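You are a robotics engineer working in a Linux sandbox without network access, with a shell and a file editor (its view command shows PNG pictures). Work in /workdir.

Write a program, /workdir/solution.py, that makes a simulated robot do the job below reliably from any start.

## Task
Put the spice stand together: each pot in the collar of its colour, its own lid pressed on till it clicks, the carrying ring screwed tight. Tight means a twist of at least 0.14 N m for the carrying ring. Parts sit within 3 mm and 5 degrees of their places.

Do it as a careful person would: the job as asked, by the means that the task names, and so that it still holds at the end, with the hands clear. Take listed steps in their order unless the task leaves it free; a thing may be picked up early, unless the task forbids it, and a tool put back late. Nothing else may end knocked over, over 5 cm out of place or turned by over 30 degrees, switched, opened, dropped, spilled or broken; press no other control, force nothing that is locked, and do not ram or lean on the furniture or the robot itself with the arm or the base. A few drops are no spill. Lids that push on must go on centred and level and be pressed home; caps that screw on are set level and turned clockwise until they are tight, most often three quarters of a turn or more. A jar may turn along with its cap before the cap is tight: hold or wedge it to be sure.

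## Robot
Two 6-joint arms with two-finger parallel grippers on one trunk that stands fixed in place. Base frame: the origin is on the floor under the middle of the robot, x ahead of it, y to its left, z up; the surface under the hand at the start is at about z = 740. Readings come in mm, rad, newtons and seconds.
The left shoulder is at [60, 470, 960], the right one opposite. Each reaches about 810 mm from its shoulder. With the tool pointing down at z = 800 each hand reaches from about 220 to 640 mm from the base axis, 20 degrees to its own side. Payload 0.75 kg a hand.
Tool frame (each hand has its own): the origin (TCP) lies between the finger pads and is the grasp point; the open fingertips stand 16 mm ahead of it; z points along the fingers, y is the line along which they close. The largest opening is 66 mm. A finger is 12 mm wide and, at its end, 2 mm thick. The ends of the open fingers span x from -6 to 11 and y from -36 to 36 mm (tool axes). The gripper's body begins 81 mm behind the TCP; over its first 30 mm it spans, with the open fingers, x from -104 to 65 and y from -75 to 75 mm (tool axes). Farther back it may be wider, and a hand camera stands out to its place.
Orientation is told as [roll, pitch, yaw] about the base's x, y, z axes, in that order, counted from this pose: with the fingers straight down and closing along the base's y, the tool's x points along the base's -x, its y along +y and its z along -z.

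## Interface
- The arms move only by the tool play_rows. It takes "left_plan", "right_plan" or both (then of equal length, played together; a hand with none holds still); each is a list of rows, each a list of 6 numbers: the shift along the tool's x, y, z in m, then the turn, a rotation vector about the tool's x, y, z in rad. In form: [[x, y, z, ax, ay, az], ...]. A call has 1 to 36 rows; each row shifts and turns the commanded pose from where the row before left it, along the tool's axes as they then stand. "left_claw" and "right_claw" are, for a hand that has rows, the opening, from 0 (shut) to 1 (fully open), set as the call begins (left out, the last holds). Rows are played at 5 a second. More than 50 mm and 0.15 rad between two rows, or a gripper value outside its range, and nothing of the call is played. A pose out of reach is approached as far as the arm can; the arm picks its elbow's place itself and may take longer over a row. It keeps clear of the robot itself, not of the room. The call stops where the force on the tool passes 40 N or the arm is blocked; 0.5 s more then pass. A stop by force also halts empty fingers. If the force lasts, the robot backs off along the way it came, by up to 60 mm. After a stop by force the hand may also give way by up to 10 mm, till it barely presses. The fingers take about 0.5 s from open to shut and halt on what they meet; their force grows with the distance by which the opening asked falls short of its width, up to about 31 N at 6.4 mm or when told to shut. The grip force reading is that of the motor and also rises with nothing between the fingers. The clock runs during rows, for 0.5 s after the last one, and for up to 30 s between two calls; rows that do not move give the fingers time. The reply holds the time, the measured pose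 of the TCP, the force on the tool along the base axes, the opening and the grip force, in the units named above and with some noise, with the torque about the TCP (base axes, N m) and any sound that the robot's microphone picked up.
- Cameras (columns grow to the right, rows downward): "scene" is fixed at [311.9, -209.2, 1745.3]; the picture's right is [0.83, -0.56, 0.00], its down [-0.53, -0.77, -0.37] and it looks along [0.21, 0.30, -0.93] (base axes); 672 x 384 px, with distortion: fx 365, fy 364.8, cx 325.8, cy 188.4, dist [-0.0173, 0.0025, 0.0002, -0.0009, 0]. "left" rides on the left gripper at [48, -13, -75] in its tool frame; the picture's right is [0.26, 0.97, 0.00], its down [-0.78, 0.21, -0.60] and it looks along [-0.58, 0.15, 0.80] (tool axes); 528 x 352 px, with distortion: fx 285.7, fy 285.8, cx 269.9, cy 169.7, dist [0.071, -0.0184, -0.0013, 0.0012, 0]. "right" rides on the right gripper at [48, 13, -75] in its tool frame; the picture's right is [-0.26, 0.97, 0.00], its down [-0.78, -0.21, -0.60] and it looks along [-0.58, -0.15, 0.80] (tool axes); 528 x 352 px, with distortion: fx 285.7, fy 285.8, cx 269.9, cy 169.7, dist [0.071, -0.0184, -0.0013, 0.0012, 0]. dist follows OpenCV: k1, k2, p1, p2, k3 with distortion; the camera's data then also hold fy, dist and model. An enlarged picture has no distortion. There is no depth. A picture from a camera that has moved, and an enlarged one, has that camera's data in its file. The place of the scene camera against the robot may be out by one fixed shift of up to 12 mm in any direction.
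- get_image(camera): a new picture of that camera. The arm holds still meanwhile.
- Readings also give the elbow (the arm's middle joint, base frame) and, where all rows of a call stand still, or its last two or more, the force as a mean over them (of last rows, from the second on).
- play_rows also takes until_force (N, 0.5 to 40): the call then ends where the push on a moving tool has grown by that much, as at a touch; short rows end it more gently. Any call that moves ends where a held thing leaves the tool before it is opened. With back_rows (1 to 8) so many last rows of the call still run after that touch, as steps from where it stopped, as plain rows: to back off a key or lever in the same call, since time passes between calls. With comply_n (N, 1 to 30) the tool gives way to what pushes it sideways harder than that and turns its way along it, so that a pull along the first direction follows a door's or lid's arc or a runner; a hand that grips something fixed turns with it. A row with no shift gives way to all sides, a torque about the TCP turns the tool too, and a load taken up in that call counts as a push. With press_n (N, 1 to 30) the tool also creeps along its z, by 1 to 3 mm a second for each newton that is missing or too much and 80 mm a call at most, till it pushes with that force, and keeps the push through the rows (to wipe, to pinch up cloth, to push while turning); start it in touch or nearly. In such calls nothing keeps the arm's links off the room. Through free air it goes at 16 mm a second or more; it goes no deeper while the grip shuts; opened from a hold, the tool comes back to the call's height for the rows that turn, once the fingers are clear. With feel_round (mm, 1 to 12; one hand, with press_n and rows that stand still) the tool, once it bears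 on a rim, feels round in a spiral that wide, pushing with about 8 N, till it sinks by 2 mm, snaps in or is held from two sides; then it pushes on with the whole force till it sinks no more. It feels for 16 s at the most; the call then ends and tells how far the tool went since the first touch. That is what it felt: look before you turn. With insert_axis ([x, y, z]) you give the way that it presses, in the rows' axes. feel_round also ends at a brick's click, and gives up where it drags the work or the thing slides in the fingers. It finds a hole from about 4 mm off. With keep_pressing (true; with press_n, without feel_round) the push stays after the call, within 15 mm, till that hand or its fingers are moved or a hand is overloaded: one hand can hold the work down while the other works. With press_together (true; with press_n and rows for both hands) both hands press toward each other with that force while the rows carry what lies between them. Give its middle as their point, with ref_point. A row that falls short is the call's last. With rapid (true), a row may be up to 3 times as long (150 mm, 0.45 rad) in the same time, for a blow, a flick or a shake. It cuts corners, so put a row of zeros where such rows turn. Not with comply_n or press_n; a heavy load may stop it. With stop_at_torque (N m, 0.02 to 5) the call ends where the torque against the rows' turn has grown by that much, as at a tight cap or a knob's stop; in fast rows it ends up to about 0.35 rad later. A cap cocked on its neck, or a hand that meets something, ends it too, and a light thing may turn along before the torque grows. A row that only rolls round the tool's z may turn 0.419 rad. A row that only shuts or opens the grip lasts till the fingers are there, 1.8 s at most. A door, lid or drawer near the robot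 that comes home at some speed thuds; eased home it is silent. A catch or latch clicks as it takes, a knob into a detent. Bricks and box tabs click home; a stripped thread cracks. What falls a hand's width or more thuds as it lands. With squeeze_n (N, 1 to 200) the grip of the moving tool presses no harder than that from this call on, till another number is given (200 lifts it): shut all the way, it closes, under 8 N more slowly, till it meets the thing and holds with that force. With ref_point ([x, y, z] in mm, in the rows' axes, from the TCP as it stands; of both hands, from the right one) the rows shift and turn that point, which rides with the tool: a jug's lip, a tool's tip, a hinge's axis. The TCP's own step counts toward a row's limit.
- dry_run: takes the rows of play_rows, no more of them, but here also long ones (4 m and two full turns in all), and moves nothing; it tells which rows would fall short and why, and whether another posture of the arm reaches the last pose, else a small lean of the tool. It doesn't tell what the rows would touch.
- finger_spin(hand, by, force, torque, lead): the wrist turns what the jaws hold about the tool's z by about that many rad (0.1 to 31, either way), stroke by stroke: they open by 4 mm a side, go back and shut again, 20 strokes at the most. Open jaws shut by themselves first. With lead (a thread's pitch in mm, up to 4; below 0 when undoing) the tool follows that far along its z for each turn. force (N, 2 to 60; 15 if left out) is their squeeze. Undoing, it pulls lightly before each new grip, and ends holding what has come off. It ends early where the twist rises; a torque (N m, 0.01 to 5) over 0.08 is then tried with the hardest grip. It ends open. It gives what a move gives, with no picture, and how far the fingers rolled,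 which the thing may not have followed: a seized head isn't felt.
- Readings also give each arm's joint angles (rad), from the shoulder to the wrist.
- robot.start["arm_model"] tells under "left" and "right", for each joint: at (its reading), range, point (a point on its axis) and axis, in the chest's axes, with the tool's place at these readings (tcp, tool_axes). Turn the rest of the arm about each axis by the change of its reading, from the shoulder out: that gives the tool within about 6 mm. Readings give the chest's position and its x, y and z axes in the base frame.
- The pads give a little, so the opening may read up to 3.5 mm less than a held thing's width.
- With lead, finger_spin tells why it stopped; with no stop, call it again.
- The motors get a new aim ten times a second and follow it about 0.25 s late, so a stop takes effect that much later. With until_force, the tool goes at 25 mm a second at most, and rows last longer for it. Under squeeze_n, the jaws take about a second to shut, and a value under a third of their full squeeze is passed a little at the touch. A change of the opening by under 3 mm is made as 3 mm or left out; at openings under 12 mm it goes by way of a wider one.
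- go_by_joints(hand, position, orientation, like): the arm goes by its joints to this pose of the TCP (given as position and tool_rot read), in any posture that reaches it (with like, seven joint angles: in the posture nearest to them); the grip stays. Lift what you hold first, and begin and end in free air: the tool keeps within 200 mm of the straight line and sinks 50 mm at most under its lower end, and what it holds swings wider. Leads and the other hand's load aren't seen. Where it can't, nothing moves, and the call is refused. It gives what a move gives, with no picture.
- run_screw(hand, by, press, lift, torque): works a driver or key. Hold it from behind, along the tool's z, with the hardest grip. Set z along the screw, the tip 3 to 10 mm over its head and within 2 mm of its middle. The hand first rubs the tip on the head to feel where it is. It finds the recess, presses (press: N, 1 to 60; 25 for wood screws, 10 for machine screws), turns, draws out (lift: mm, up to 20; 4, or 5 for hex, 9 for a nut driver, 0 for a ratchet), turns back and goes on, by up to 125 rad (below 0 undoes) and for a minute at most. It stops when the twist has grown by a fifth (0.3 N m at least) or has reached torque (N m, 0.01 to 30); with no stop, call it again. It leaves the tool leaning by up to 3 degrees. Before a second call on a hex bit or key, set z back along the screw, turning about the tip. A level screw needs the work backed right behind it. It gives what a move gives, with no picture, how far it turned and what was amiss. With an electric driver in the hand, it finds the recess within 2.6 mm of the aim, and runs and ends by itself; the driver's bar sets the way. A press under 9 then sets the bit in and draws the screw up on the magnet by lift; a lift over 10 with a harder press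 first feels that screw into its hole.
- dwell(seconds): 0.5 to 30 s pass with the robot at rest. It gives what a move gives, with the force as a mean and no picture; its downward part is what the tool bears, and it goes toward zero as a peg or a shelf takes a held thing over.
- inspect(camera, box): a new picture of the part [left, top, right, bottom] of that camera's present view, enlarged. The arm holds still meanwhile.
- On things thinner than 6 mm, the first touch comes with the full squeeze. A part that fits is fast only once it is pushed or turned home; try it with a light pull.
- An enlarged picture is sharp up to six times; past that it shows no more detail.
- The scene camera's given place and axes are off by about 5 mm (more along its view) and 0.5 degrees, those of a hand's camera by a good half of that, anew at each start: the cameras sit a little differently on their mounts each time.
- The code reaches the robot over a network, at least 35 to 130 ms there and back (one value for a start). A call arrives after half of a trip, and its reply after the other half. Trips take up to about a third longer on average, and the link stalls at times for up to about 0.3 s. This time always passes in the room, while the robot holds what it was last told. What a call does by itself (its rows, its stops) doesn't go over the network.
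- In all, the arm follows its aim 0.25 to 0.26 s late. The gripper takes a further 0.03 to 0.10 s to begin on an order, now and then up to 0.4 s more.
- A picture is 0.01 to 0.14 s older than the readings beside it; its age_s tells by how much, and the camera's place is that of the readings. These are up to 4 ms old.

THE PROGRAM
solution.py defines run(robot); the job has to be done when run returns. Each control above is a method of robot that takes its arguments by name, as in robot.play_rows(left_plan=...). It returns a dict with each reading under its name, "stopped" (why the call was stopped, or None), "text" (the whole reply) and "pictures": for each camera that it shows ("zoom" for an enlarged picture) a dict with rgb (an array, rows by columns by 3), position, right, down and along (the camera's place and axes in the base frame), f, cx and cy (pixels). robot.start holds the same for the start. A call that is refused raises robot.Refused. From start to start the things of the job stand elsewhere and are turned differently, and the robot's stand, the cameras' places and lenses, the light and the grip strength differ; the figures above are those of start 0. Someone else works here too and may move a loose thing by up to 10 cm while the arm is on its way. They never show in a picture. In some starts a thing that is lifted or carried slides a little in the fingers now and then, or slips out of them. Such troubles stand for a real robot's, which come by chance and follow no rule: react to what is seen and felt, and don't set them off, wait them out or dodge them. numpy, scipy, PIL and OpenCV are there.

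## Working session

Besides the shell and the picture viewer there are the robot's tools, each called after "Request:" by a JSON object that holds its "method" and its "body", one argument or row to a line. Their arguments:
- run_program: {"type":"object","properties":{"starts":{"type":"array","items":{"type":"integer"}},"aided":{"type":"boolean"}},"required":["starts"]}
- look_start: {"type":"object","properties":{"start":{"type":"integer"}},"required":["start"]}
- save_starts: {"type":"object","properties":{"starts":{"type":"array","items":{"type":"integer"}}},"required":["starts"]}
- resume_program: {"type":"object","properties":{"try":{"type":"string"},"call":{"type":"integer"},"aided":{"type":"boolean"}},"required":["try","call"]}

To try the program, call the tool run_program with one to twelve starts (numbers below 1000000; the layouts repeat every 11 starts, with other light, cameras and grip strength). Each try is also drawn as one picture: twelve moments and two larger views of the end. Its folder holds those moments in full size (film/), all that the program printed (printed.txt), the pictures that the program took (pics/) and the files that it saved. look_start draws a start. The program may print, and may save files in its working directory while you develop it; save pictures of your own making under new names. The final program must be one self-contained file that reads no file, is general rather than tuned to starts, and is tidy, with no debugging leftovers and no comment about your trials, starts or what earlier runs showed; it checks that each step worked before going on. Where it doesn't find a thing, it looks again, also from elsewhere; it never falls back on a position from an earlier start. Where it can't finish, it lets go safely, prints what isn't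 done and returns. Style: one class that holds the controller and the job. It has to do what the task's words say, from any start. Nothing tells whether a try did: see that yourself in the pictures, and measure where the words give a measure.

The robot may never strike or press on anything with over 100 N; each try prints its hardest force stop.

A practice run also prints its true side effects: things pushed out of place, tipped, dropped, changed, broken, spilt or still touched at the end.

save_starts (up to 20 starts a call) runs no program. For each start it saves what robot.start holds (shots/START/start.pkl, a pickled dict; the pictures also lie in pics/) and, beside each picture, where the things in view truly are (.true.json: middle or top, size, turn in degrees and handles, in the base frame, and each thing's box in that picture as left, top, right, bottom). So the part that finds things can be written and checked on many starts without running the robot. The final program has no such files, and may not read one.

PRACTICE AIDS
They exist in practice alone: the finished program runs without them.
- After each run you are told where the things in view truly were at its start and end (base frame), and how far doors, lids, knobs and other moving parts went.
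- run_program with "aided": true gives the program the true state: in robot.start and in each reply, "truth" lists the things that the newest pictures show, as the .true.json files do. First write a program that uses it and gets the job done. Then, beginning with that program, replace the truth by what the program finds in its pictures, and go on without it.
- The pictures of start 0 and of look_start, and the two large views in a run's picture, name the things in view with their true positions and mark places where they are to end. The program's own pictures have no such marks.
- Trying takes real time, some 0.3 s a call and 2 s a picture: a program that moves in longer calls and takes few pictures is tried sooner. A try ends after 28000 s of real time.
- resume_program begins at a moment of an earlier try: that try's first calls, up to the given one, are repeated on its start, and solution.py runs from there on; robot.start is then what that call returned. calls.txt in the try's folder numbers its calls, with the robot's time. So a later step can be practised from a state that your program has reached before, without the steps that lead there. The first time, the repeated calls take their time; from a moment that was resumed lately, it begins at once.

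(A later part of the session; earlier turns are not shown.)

```bash
cd /workdir && cat src/a_geom.py src/b_vision.py
```

```text
"""Puts the spice stand together: pots into their collars, lids pressed on, carrying ring screwed tight.

Things are found by fitting their outlines to camera pictures. Every fit also feeds a Kalman filter
that learns how far the arms and cameras truly lie from their readings. Lengths are in mm, angles in rad.
"""
from collections import namedtuple
from contextlib import suppress
from functools import lru_cache
from itertools import product
from types import SimpleNamespace

import cv2
import numpy as np
from numpy.lib.stride_tricks import sliding_window_view
from numpy.linalg import inv, norm
from scipy.ndimage import gaussian_filter1d
from scipy.optimize import linear_sum_assignment
from scipy.spatial.distance import cdist

DEG = np.pi / 180
UP = np.array([0.0, 0.0, 1.0])
ORIGIN = np.zeros(3)


# ---------------------------------------------------------------- rigid motions

def unit(v):
    return v / np.maximum(norm(v, axis=-1, keepdims=True), 1e-12)


def wrap(angle):
    return (angle + np.pi) % (2 * np.pi) - np.pi


def shift(x=0.0, y=0.0, z=0.0):
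    pose = np.eye(4)
    pose[:3, 3] = x, y, z
    return pose


def turn(x=0.0, y=0.0, z=0.0):
    """The pose that turns by the rotation vector (x, y, z)."""
    pose = np.eye(4)
    pose[:3, :3] = cv2.Rodrigues(np.array([x, y, z], float))[0]
    return pose


def rotation_vector(pose):
    m = pose[:3, :3]
    axis = np.array([m[2, 1] - m[1, 2], m[0, 2] - m[2, 0], m[1, 0] - m[0, 1]]) / 2
    sine, cosine = norm(axis), (np.trace(m) - 1) / 2
    if cosine < -0.99:
        return cv2.Rodrigues(np.ascontiguousarray(m))[0].ravel()
    return axis * np.arctan2(sine, cosine) / max(sine, 1e-12)


def carry(pose, points):
    """Takes points out of a pose's frame; a stack of poses gives a stack of point lists."""
    return np.asarray(points, float) @ pose[..., :3, :3].swapaxes(-1, -2) + (pose[:, None] if pose.ndim > 2 else pose)[..., :3, 3]


def spins(count):
    """Turns about z that divide the circle evenly."""
    return np.array([turn(z=2 * np.pi * k / count) for k in range(count)])


def nudge(pose, step, pivot=ORIGIN):
    """Shifts a pose by step[:3] and turns it by step[3:] about its own point `pivot`."""
    at = carry(pose, pivot)
    return shift(*(at + step[:3])) @ turn(*step[3:]) @ shift(*-at) @ pose


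def difference(goal, pose, pivot=ORIGIN):
    """The step with which nudge() takes `pose` to `goal`."""
    return np.r_[carry(goal, pivot) - carry(pose, pivot), rotation_vector(goal @ inv(pose))]


def tilt_of(pose):
    return np.arccos(np.clip(pose[..., 2, 2], -1, 1))


def levelled(pose, pivot=ORIGIN):
    """The nearest pose whose z axis points straight up."""
    return nudge(pose, np.r_[ORIGIN, unit(np.cross(pose[:3, 2], UP)) * tilt_of(pose)], pivot)


def heading(vector):
    return np.arctan2(vector[..., 1], vector[..., 0])


# ---------------------------------------------------------------- the arms

HANDS = ("left", "right")
SHOULDER = {"left": np.array([60.0, 470.0, 960.0]), "right": np.array([60.0, -470.0, 960.0])}
JOINT_SIGN = {"left": np.array([-1, 1, 1, -1, 1, -1.0]), "right": np.ones(6)}
UPPER_ARM, FOREARM, WRIST_TO_TCP, ELBOW_CRANK = 305.94, 300.0, 200.0, 0.1974
JOINT_LOW = np.array([-2.6, -0.42, 0.5, -2.3, 0.14, -2.98])
JOINT_HIGH = np.array([2.6, 1.21, 2.7, 2.3, 2.1, 2.98])
JOINT_STIFFNESS = np.array([60, 200, 200, 35, 40, 10.0])
FINGERS_DOWN = np.diag([-1.0, 1.0, -1.0, 1.0])
PLATE_FRONT, PLATE_TOP = 195.0, 855.0
FULL_OPENING, FINGERTIP = 66.0, np.array([2.5, 0.0, 16.0])


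def nearer_hand(point):
    return "left" if point[1] > 0 else "right"


def joint_frames(hand, q):
    """The frame after each joint; the last one is the tool's."""
    links = (shift(*SHOULDER[hand]) @ turn(z=q[0]), turn(y=q[1] + ELBOW_CRANK),
             shift(z=UPPER_ARM) @ turn(y=q[2] - ELBOW_CRANK), turn(z=q[3]),
             shift(z=FOREARM) @ turn(y=q[4]), shift(z=WRIST_TO_TCP) @ turn(z=q[5]))
    frames = [links[0]]
    for link in links[1:]:
        frames.append(frames[-1] @ link)
    return frames


def forward(hand, q):
    return joint_frames(hand, q)[-1]


def jacobian(hand, q, point):
    """How a point that rides on the hand shifts and turns with each joint."""
    frames = joint_frames(hand, q)
    axes = np.array([frame[:3, k] for frame, k in zip(frames, (2, 1, 1, 2, 1, 2))])
    levers = point - np.array([frame[:3, 3] for frame in frames])
    return np.vstack([np.cross(axes, levers).T, axes.T])


def inverse(hand, tool):
    """Joint angles with the elbow up and the wrist bent down, for one pose or a stack; NaN where out of reach."""
    wrist = tool[..., :3, 3] - WRIST_TO_TCP * tool[..., :3, 2] - SHOULDER[hand]
    cosine = (np.square(wrist).sum(axis=-1) - UPPER_ARM ** 2 - FOREARM ** 2) / (2 * UPPER_ARM * FOREARM)
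    bend = np.arccos(np.where(np.abs(cosine) <= 1, cosine, np.nan))
    lean = np.arctan2(norm(wrist[..., :2], axis=-1), wrist[..., 2])
    lean = lean - np.arctan2(FOREARM * np.sin(bend), UPPER_ARM + FOREARM * cosine)
    out, c, s = unit(wrist * (1, 1, 0)), np.cos(lean + bend)[..., None], np.sin(lean + bend)[..., None]
    m = np.stack([c * out - s * UP, np.cross(UP, out), s * out + c * UP], axis=-2) @ tool[..., :3, :3]
    return np.stack([heading(wrist), lean - ELBOW_CRANK, bend + ELBOW_CRANK, heading(m[..., 2]), tilt_of(m),
                     np.arctan2(m[..., 2, 1], -m[..., 2, 0])], axis=-1)


def gaze(hand, point, distance, tilt, swing=0.0, roll=0.0):
    """The tool pose from which the hand's camera sees a point just past the fingertips."""
    facing = turn(z=heading(point - SHOULDER[hand]) + swing) @ turn(y=-tilt) @ FINGERS_DOWN @ turn(z=roll)
    return shift(*point) @ facing @ shift(0.4 * distance - 48, 0, 75 - 0.92 * distance)


def pose_from_reading(position, rpy):
    return shift(*position) @ turn(z=rpy[2]) @ turn(y=rpy[1]) @ turn(x=rpy[0]) @ FINGERS_DOWN


def rpy_of(tool):
    m = tool @ FINGERS_DOWN
    return [float(np.arctan2(m[2, 1], m[2, 2])), float(-np.arcsin(m[2, 0])), float(heading(m[:3, 0]))]


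def finger_corners(opening):
    """The corners of both fingers in the tool frame."""
    half = opening / 2
    one = [(x, half + y, z) for z, xs, ys in ((16, (-2.4, 7.3), (0, 2.8)), (-14, (-13, 13.5), (2.9, 16)),
                                              (-58, (-31, 31), (4, 30))) for x in xs for y in ys]
    return [np.array(one) * (1, side, 1) for side in (1, -1)]


@lru_cache
def hand_points(opening):
    """Points on the outside of a hand in the tool frame; the first eight are the fingertips' corners."""
    tip, middle, root = np.concatenate([corners.reshape(3, 4, 3) for corners in finger_corners(opening)], axis=1)
    fingers = [a + (b - a) * k for a, b in ((tip, middle), (middle, root)) for k in (0, 0.33, 0.67)] + [root]
    rail = product((-25, 25), range(-75, 76, 25), [-81])
    camera = product((42, 66), (-25, 0, 25), [-70])
    housing = product((-104, -65), (-45, -15, 15, 45), (-81, -135))
    wrist = product((-40, 40), (-45, 45), (-135, -175, -215))
    return np.vstack(fingers + [list(rail), list(camera), list(housing), list(wrist)])


# ---------------------------------------------------------------- outlines of the parts

def lathe(profile, smooth=(), bands=(), at=(0, 0)):
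    """A turned part from its (radius, height) profile; `smooth` lists the corners that show no edge."""
    segments = list(zip(profile[:-1], profile[1:]))
    rims = [corner for i, corner in enumerate(profile) if corner[0] > 0 and i not in smooth] + list(bands)
    return SimpleNamespace(faces=[(at, a, b) for a, b in segments], circles=[(at, r, z) for r, z in rims],
                           walls=[(at, a, b) for a, b in segments if b[1] > a[1]], lines=[], torus=None)


def circle(radius, z, count=12, at=(0, 0)):
    angles = np.arange(count) * 2 * np.pi / count
    return np.column_stack([at[0] + radius * np.cos(angles), at[1] + radius * np.sin(angles), np.full(count, z)])


def part(name, pieces, height, hull, **more):
    fields = {key: sum((getattr(piece, key) for piece in pieces), []) for key in ("faces", "circles", "walls", "lines")}
    middle = np.array([0, 0, height / 2])
    return SimpleNamespace(**{"torus": None, "paints": [], **fields, **more}, name=name, height=height, middle=middle, hull=hull,
                           size=norm(hull - middle, axis=1).max())


def loaded(stand, parts):
    """The stand's shape with turned parts on it; `parts` holds their shapes and places."""
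    pieces = [stand]
    for shape, (x, y, z) in parts:
        faces, walls = ([((x, y), (r1, z1 + z), (r2, z2 + z)) for _, (r1, z1), (r2, z2) in segments]
                        for segments in (shape.faces, shape.walls))
        pieces.append(SimpleNamespace(faces=faces, walls=walls, lines=[],
                                      circles=[((x, y), r, height + z) for _, r, height in shape.circles]))
    return part(stand.name, pieces, stand.height, stand.hull)


COLOURS = ("red", "green", "blue", "white")
COLLARS = [56 * np.array([np.cos(a), np.sin(a)]) for a in np.array([135, 45, -45, -135]) * DEG]
COLLAR_FLOOR, COLLAR_TOP, BOSS_TOP, LID_SEAT = 8.0, 19.8, 22.0, 32.0
POT = part("pot", [lathe([(0, 0), (24, 0), (24, 37.8), (22, 37.8), (22, 3), (0, 3)], (4,),
                         [(24.05, 14.6), (24.05, 32.8)])],
           38, np.vstack([circle(24, 0), circle(24, 38)]), paints=[(circle(24.2, 26, 36), circle(1, 0, 36))])
LID = part("lid", [lathe([(0, 0), (18.4, 0), (20.1, 3.8), (20.1, 5.8), (24.5, 5.8), (24.5, 7.9), (21.85, 7.9), (17, 11),
                          (10, 12.8), (4.9, 13.8), (7.4, 16.8), (7.4, 25.9), (4, 29), (0, 29)], (2, 3, 7, 8, 9, 10))],
           29, np.vstack([circle(18.4, 0), circle(24.5, 7), circle(4.5, 29, 6)]), paints=[(circle(16, 11.5, 36), UP)])
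RING = part("ring", [lathe([(0, 0.01), (4, 0), (12.9, 0), (12.9, 4.1), (7.7, 10.2), (4.5, 21.5), (4.5, 52.4), (8, 57.3),
                            (4.7, 62)], (5, 8))],
            98, np.vstack([circle(13, 0), circle(13, 4)] + [carry(shift(z=78.4) @ turn(x=90 * DEG), circle(19.5, side))
                                                            for side in (4, -4)]), torus=(78.4, 15.9, 3.55))
STAND = part("stand", [lathe([(0, 2.2), (90.6, 2.2), (91, 7.9), (0, 7.9)]),
                       lathe([(15.7, 7.9), (13.1, 13), (13.1, 21.8), (2.8, 21.8), (2.8, 32), (0, 32)], (1,))]
             + [lathe([(27.6, 7.9), (27.6, COLLAR_TOP), (25.55, COLLAR_TOP), (25.55, 7.95), (0, 7.95)], at=at)
                for at in COLLARS],
             32, np.vstack([circle(91, 0, 24), circle(84, COLLAR_TOP, 24), [(0, 0, 32)]]),
             paints=[(np.vstack([circle(21, COLLAR_FLOOR, at=at), circle(26.6, COLLAR_TOP, at=at)]), UP) for at in COLLARS])


def finger_shape(opening):
    """The three edges of each finger that the hand's own camera sees against the room."""
    y = opening / 2 - 0.1
    edges = (((-1.4, y, 16), (6.3, y, 16)), ((-2.9, y + 0.15, 14.5), (-13, y + 2.95, -14)),
             ((7.5, y + 3.2, 15), (11.3, y + 11.5, -4)))
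    lines = [np.array(edge) * (1, side, 1) for edge in edges for side in (1, -1)]
    return SimpleNamespace(faces=[], circles=[], walls=[], lines=lines, torus=None, middle=ORIGIN)


def loop_core(shape, count):
    """Points along the middle of the ring's loop, and the loop's direction at each."""
    z, radius, _ = shape.torus
    out = carry(turn(x=90 * DEG), circle(1, 0, count))
    return z * UP + radius * out, np.cross(out, (0, 1, 0))


def self_hidden(shape, points, eye):
    """Which points of a shape its own faces hide from the eye (all in the shape's frame)."""
    if not shape.faces:
        return np.zeros(len(points), bool)
    cx, cy, r1, z1, r2, z2 = np.array([(*at, *a, *b) for at, a, b in shape.faces], float).T[:, :, None]
    dx, dy, dz = unit(eye - points).T
    x, y, z = points[:, 0] - cx, points[:, 1] - cy, points[:, 2]
    with np.errstate(all="ignore"):
        t = (z1 - z) / dz
        radius = np.hypot(x + t * dx, y + t * dy)
        hit = (z1 == z2) & (t > 0.5) & (radius > np.minimum(r1, r2)) & (radius < np.maximum(r1, r2))
        slope = (r2 - r1) / (z2 - z1)
        radius = r1 + slope * (z - z1)
        a, b = dx * dx + dy * dy - (slope * dz) ** 2, x * dx + y * dy - radius * slope * dz
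        root = np.sqrt(b * b - a * (x * x + y * y - radius * radius))
        for t in ((root - b) / a, (-root - b) / a):
            hit |= (t > 0.5) & (z + t * dz > np.minimum(z1, z2)) & (z + t * dz < np.maximum(z1, z2))
    if shape.torus:
        beads, rays = loop_core(shape, 36)[0][:, None] - points, unit(eye - points)
        ahead = (beads * rays).sum(axis=2)
        hit = np.vstack([hit, (ahead > 0) & (norm(beads - ahead[..., None] * rays, axis=2) < 0.9 * shape.torus[2])])
    return hit.any(axis=0)


def outline(shape, eye, gap):
    """Points about `gap` apart on the edges and silhouettes that show from the eye, and their tangents."""
    points, tangents, lines = [], [], list(shape.lines)
    for at, radius, z in shape.circles:
        count = max(8, int(2 * np.pi * radius / gap))
        points.append(circle(radius, z, count, at))
        tangents.append(np.cross(UP, circle(1, 0, count)))
    for at, (r1, z1), (r2, z2) in shape.walls:
        cosine = (r1 + (r2 - r1) / (z2 - z1) * (eye[2] - z1)) / max(norm(eye[:2] - at), 1e-6)
        for side in (1, -1) if abs(cosine) < 1 else ():
            out = turn(z=heading(eye[:2] - at) + side * np.arccos(cosine))[:3, 0]
            lines.append(((*at, z1) + (r1 + 0.05) * out, (*at, z2) + (r2 + 0.05) * out))
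    for a, b in lines:
        count = max(2, int(norm(b - a) / gap))
        points.append(a + (np.arange(count)[:, None] + 0.5) / count * (b - a))
        tangents.append(np.tile(unit(b - a), (count, 1)))
    if shape.torus:
        core, along = loop_core(shape, int(2 * np.pi * shape.torus[1] / gap))
        points += [core + side * shape.torus[2] * unit(np.cross(along, eye - core)) for side in (1, -1)]
        tangents += [along, along]
    points, tangents = np.vstack(points), np.vstack(tangents)
    shown = ~self_hidden(shape, points, eye)
    return points[shown], tangents[shown]


# ---------------------------------------------------------------- fitting outlines to pictures
# `seen` is always a shape's pose in the frame of the view's camera.

DIRECTIONS = 12
CHART_GRAIN = 0.75
LEVEL = 3.5 * DEG
FREE = (30, 30, 30, 0.1, 0.1, 0.1)


def make_view(camera, picture):
    """A picture with its camera's told pose.

    `covers` (convex hulls) and `screen` (a shape) may hide a thing; `known` marks edges that belong to something else.
    """
    rgb = picture["rgb"]
    f, cx, cy = picture["f"], picture["cx"], picture["cy"]
    u, _, v = np.linalg.svd(np.column_stack([picture["right"], picture["down"], picture["along"]]))
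    told = shift(*picture["position"])
    told[:3, :3] = u @ v
    tones = np.log(cv2.GaussianBlur(rgb.astype(np.float32), (0, 0), 0.6) + 30)
    return SimpleNamespace(camera=camera, told=told, f=f, centre=np.array([cx, cy]), rgb=rgb, tones=tones,
                           size=np.array(rgb.shape[1::-1]), covers=[], screen=None, known=None, maps={})


def project(view, points):
    return view.f * points[..., :2] / np.maximum(points[..., 2:], 1.0) + view.centre


def sample(image, pixels):
    x, y = (np.atleast_2d(pixels[..., k]).astype(np.float32) for k in (0, 1))
    return cv2.remap(image, x, y, cv2.INTER_LINEAR, borderMode=cv2.BORDER_REPLICATE)


def in_plain_sight(view, points):
    """Which points (camera frame) lie inside the picture and behind none of the view's covers."""
    pixels = project(view, points)
    clear = (pixels > 4).all(axis=1) & (pixels < view.size - 5).all(axis=1) & (points[:, 2] > 10)
    for corners, distance in view.covers:
        hull = cv2.convexHull(project(view, corners).astype(np.float32))[:, 0]
        sides = unit(np.roll(hull, -1, axis=0) - hull)
        depth = (pixels[:, None, 1] - hull[:, 1]) * sides[:, 0] - (pixels[:, None, 0] - hull[:, 0]) * sides[:, 1]
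        clear &= (depth.min(axis=1) < -1.5 * view.f / norm(corners.mean(axis=0))) | (norm(points, axis=1) < distance)
    if view.screen:
        shape, to_shape = view.screen
        clear &= ~self_hidden(shape, carry(to_shape, points), to_shape[:3, 3])
    return clear


def visible_outline(view, shape, seen, gap):
    points, tangents = outline(shape, inv(seen)[:3, 3], gap)
    clear = in_plain_sight(view, carry(seen, points))
    return points[clear], tangents[clear]


def edges_in_picture(view, seen, points, tangents):
    """Pixels of outline points and the unit normals of the outline there."""
    pixels = project(view, carry(seen, points))
    along = unit(project(view, carry(seen, points + 0.1 * tangents)) - pixels)
    return pixels, np.column_stack([-along[:, 1], along[:, 0]])


def direction_bins(normals):
    return np.rint(np.arctan2(normals[:, 1], normals[:, 0]) / np.pi * DIRECTIONS).astype(int) % DIRECTIONS


def known_edges(view, shape, seen):
    """For each edge direction a mask of where this shape has such an edge in the picture."""
    pixels, normals = edges_in_picture(view, seen, *visible_outline(view, shape, seen, 0.5))
    masks = np.zeros((DIRECTIONS, *view.size[::-1]), np.uint8)
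    for side in (-1, 0, 1):
        masks[(direction_bins(normals) + side) % DIRECTIONS, *np.rint(pixels).astype(int).T[::-1]] = 1
    width = 2 * max(round(view.f / seen[2, 3]), 1) + 1
    return np.array([cv2.dilate(mask, cv2.getStructuringElement(cv2.MORPH_ELLIPSE, (width, width))) for mask in masks])


def edge_maps(view, scale):
    """For each edge direction a map, from 0 to 1, of where the rescaled picture has such an edge."""
    if scale not in view.maps:
        tones = cv2.resize(view.tones, None, fx=scale, fy=scale,
                           interpolation=cv2.INTER_AREA if scale < 1 else cv2.INTER_LINEAR)
        gx, gy = (cv2.Sobel(tones, cv2.CV_32F, dx, 1 - dx, scale=1 / 8) for dx in (1, 0))
        xx, xy, yy = (gx * gx).sum(axis=2), (gx * gy).sum(axis=2), (gy * gy).sum(axis=2)
        energy, maps = xx + yy, []
        for angle in np.arange(DIRECTIONS) * np.pi / DIRECTIONS:
            c, s = float(np.cos(angle)), float(np.sin(angle))
            agreement = (c * c * xx + 2 * c * s * xy + s * s * yy) / (energy + 1e-9)
            maps.append(cv2.GaussianBlur(agreement ** 4 * energy / (energy + 0.05 ** 2), (0, 0), 0.7))
        if view.known is not None:
            masks = [cv2.resize(mask.astype(np.float32), energy.shape[::-1], interpolation=cv2.INTER_AREA) for mask in view.known]
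            maps = [np.minimum(edges, 1 - 0.8 * np.minimum(1.5 * mask, 1)) for edges, mask in zip(maps, masks)]
        view.maps[scale] = np.array(maps)
    return view.maps[scale]


def slide(view, shape, guesses, reach, grain):
    """Slides each guess up to `reach` mm across the picture in steps of `grain` mm.

    Returns the matches as (merit, pose), best first.
    """
    scale = round(max(carry(guesses[0], shape.middle)[2], 50) / view.f / grain, 2)
    span = int(reach / grain)
    maps, pad = edge_maps(view, scale), 2 * span + 1
    windows = sliding_window_view(np.pad(maps, ((0, 0), (pad, pad), (pad, pad))), (pad, pad), (1, 2))
    matches, eye = [], None
    for seen in guesses:
        if eye is None or norm(unit(inv(seen)[:3, 3]) - eye) > 0.12:
            eye = unit(inv(seen)[:3, 3])
            points, tangents = visible_outline(view, shape, seen, shape.size / 11)
        if len(points) < 20:
            continue
        pixels, normals = edges_in_picture(view, seen, points, tangents)
        x, y = np.rint(((pixels + 0.5) * scale - 0.5).clip(0, np.array(maps.shape[:0:-1]))).astype(int).T + pad - span
        scores = windows[direction_bins(normals), y, x].mean(axis=0)
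        row, column = np.unravel_index(scores.argmax(), scores.shape)
        middle = carry(seen, shape.middle)
        pixel = project(view, middle) + np.array([column - span, row - span]) / scale
        ray = unit(np.r_[(pixel - view.centre) / view.f, 1])
        matches.append(((scores.max() - 0.15) * len(points) ** 0.5, turn(*np.cross(unit(middle), ray)) @ seen))
    return sorted(matches, key=lambda match: -match[0])


def nearest_edges(view, pixels, normals, width):
    """Distance along each normal to the likeliest edge within about `width` pixels, and its strength."""
    steps = np.arange(-2.5 * width - 2, 2.5 * width + 2.01, 0.5)
    grid = pixels[:, None] + steps[None, :, None] * normals[:, None]
    along = normals[:, None, ::-1] * (1, -1)
    profile = sum(sample(view.tones, grid + k * along) for k in (-1.5, 0, 1.5)) / 3
    slope = 2 * norm(gaussian_filter1d(profile, 1.2, axis=1, order=1), axis=2)
    peaks = np.zeros(slope.shape, bool)
    peaks[:, 1:-1] = (slope[:, 1:-1] >= slope[:, :-2]) & (slope[:, 1:-1] > slope[:, 2:])
    best = (peaks * slope / (slope + 0.08) * np.exp(-steps ** 2 / (2 * width ** 2))).argmax(axis=1)
    best, rows = best.clip(1, len(steps) - 2), np.arange(len(pixels))
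    before, at, after = (slope[rows, best + k] for k in (-1, 0, 1))
    distance = steps[best] + 0.25 * np.clip((before - after) / np.minimum(before - 2 * at + after, -1e-9), -1, 1)
    return distance, peaks[rows, best] * at ** 2 / (at ** 2 + 0.06 ** 2)


def refine(view, shape, seen, doubt=FREE, widths=(3, 2, 2, 1.5, 1, 1, 1), gap=2.0):
    """Pulls the outline onto the picture's edges.

    The fit's score is the share of the outline that lies on an edge; its evidence also grows with that length.
    Known edges count neither for it nor against it.
    """
    start, prior = seen, np.diag(np.power(doubt, -2.0))
    for index, width in enumerate(widths):
        if index % 3 == 0:
            points, tangents = visible_outline(view, shape, seen, gap)
        if len(points) < 25:
            return SimpleNamespace(seen=seen, score=0.0, evidence=0.0)
        pixels, normals = edges_in_picture(view, seen, points, tangents)
        distance, strength = nearest_edges(view, pixels, normals, width)
        placed = carry(seen, points)
        slopes = np.column_stack([normals, -(normals * placed[:, :2]).sum(axis=1) / placed[:, 2]]) * view.f / placed[:, 2:]
        slopes = np.hstack([slopes, np.cross(placed - carry(seen, shape.middle), slopes)])
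        step, pull = np.zeros(6), prior @ difference(start, seen, shape.middle)
        for _ in range(4):
            weights = strength / (1 + ((distance - slopes @ step) / (0.5 * width)) ** 2)
            information = slopes.T @ (slopes * weights[:, None])
            step = np.linalg.solve(information + prior, slopes.T @ (weights * distance) + pull)
        seen = nudge(seen, step, shape.middle)
    hits = strength * np.exp(-(distance - slopes @ step) ** 2 / 2)
    alike = (np.abs(normals @ normals.T) > 0.9) & (np.abs(((pixels[:, None] - pixels) * normals).sum(axis=2)) < 1.5)
    crowding = (alike * np.maximum(1 - cdist(pixels, pixels) / (gap * view.f / placed[:, 2]), 0)).sum(axis=1)
    fresh = np.ones(len(hits), bool)
    if view.known is not None:
        x, y = np.rint(pixels).astype(int).clip(0, view.size - 1).T
        fresh = view.known[direction_bins(normals), y, x] == 0
    return SimpleNamespace(seen=seen, score=hits[fresh].sum() / max(fresh.sum(), 25), information=information / 6,
                           evidence=gap * np.sum(fresh * (hits - 0.3) / crowding))


def search(view, shape, guesses, reach, depth, grain=1.0, doubt=FREE, keep=36):
    """Fits from the first guess and the likeliest others, tried `reach` mm across and `depth` mm along the line of sight."""
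    matches = []
    for seen in guesses:
        ray = unit(carry(seen, shape.middle))
        stride = max(2.0, grain * norm(carry(seen, shape.middle)) / shape.size)
        steps = np.arange(-round(depth / stride), round(depth / stride) + 1) * stride
        matches += slide(view, shape, [shift(*ray * step) @ seen for step in steps], reach, grain)[:2]
    starts = [guesses[0]] + [seen for _, seen in sorted(matches, key=lambda match: -match[0])[:keep]]
    return [refine(view, shape, seen, doubt, gap=shape.size / 20) for seen in starts]


def strongest(fits, camera):
    """The fit with the most evidence, or None; one that stands level gets the benefit of the doubt."""
    return max(fits, key=lambda fit: fit.evidence * (1.15 if tilt_of(camera @ fit.seen) < LEVEL else 1), default=None)


def tipped(shape, seen, angle):
    """The pose, and the pose tipped by an angle in eight directions across its own axis."""
    axes = carry(seen, circle(angle, 0, 8)) - seen[:3, 3] if angle else []
    return [seen] + [nudge(seen, np.r_[ORIGIN, axis], shape.middle) for axis in axes]


@lru_cache
def every_attitude(step, spin_count):
    """Turns that point the z axis every way, about `step` degrees apart, each with so many spins over half a turn."""
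    count = round(4 * np.pi / (step * DEG) ** 2)
    return np.array([turn(z=2.4 * k) @ turn(x=np.arccos(1 - (2 * k + 1) / count)) @ turn(z=np.pi * spin / spin_count)
                     for k in range(count) for spin in range(spin_count)])


def hunt(view, shape, middle, reach):
    """Fits of a shape that lies any way round within `reach` of a point, from coarse to fine."""
    screen, view.screen = view.screen, None
    turns = every_attitude(12, 4) if shape.torus else every_attitude(10, 1)
    fits = search(view, shape, shift(*middle) @ turns @ shift(*-shape.middle), reach, reach, 1.5)
    view.screen = screen
    for count in (6, 2):
        leaders = sorted(fits, key=lambda fit: -fit.evidence)[:count]
        fits = sum((search(view, shape, tipped(shape, fit.seen, 5 * DEG), 6, 18, keep=4) for fit in leaders), [])
    return fits


def fit_fingers(view, seen, opening):
    """Finds the hand's own fingers, which tell where the camera truly sits on the hand."""
    shape, maps = finger_shape(opening), edge_maps(view, 0.5)
    points, tangents = visible_outline(view, shape, seen, 1.5)
    bins = direction_bins(edges_in_picture(view, seen, points, tangents)[1])
    moves = np.array(list(product(np.arange(-10, 10.1, 0.5), np.arange(-10, 10.1, 0.5), np.arange(-21, 21.1, 1.5))))
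    pixels = np.rint(project(view, carry(seen, points) + moves[:, None]) * 0.5).astype(int)
    x, y = pixels.clip(0, np.array(maps.shape[:0:-1]) - 1).transpose(2, 0, 1)
    best = moves[maps[bins, y, x].mean(axis=1).argmax()]
    return refine(view, shape, shift(*best) @ seen, (30, 30, 30, 0.002, 0.002, 0.002), (4, 3, 3, 2, 2, 1.5, 1.5), 1.0)


def chart_of(views, camera, area):
    """Pieces together views taken from one camera pose into a top view of the area that holds these points."""
    pose = shift(*camera[:3, 3]) @ FINGERS_DOWN
    chart = SimpleNamespace(f=(camera[2, 3] - area[0, 2]) / CHART_GRAIN, centre=np.zeros(2))
    pixels = project(chart, carry(inv(pose), area))
    chart.centre = 80 - pixels.min(axis=0)
    size = tuple(np.ptp(pixels, axis=0).astype(int) + 160)
    canvas = np.zeros((*size[::-1], 3), np.uint8)
    for view in views:
        lenses = [np.array([[v.f, 0, v.centre[0]], [0, v.f, v.centre[1]], [0, 0, 1]]) for v in (chart, view)]
        warp = lenses[0] @ (inv(pose) @ camera)[:3, :3] @ inv(lenses[1])
        cv2.warpPerspective(view.rgb, warp, size, canvas, borderMode=cv2.BORDER_TRANSPARENT)
    return make_view(None, dict(zip(("right", "down", "along", "position"), pose[:3].T), rgb=canvas, f=chart.f,
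                                cx=chart.centre[0], cy=chart.centre[1]))


def scan(chart, shape, attitudes, spots, count, depth=1.5):
    """Fits of a shape that rests in one of these attitudes, at the `count` likeliest places round the spots."""
    rests = [shift(*-carry(attitude, shape.middle)[:2], -carry(attitude, shape.hull)[:, 2].min()) @ attitude
             for attitude in attitudes]
    to_camera, peaks, fits = inv(chart.told), [], []
    guesses = [to_camera @ shift(*spot) @ rest for rest in rests for spot in spots]
    for _, seen in slide(chart, shape, guesses, chart.pitch / 2 + 2, 1.5) if guesses else ():
        if len(peaks) < count and all(norm(carry(seen, shape.middle) - carry(peak, shape.middle)) > 20 for peak in peaks):
            peaks.append(seen)
    for seen in peaks:
        guesses = tipped(shape, seen, 10 * DEG) + [to_camera @ levelled(chart.told @ seen, shape.middle)]
        fits.append(strongest(search(chart, shape, guesses, 12, 0, 1.5, (30, 30, depth, 0.1, 0.1, 0.1)), chart.told))
    return fits


def tints(view, shape, seen):
    """For each painted patch of a shape its weighted hue, and the weight: how well the patch shows."""
    eye, rows = inv(seen)[:3, 3], []
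    for points, normals in shape.paints:
        placed, facing = carry(seen, points), (normals * unit(eye - points)).sum(axis=1) - 0.15
        shown = (facing > 0) & ~self_hidden(shape, points, eye) & in_plain_sight(view, placed)
        tones = sample(view.tones, project(view, placed))[0][shown]
        hue = np.median(tones - tones.mean(axis=1, keepdims=True), axis=0) if shown.any() else ORIGIN
        rows.append(np.r_[hue, 1] * facing[shown].sum())
    return np.reshape(rows, (-1, 4))


def colours_of(patches, choices, white=(0, 0, 0, 1)):
    """Shares the colours out among patches with these summed tints, judged against the tint of something white."""
    hues = patches[:, :3] / np.maximum(patches[:, 3:], 1e-6) - np.divide(white[:3], white[3])
    purity = np.column_stack([hues - np.maximum(np.roll(hues, 1, axis=1), np.roll(hues, 2, axis=1)), np.full(len(hues), 0.16)])
    purity = (purity - purity.max(axis=1, keepdims=True)) * np.minimum(patches[:, 3:], 2)
    order = linear_sum_assignment(purity[:, [COLOURS.index(colour) for colour in choices]], maximize=True)[1]
    return [choices[k] for k in order]
```

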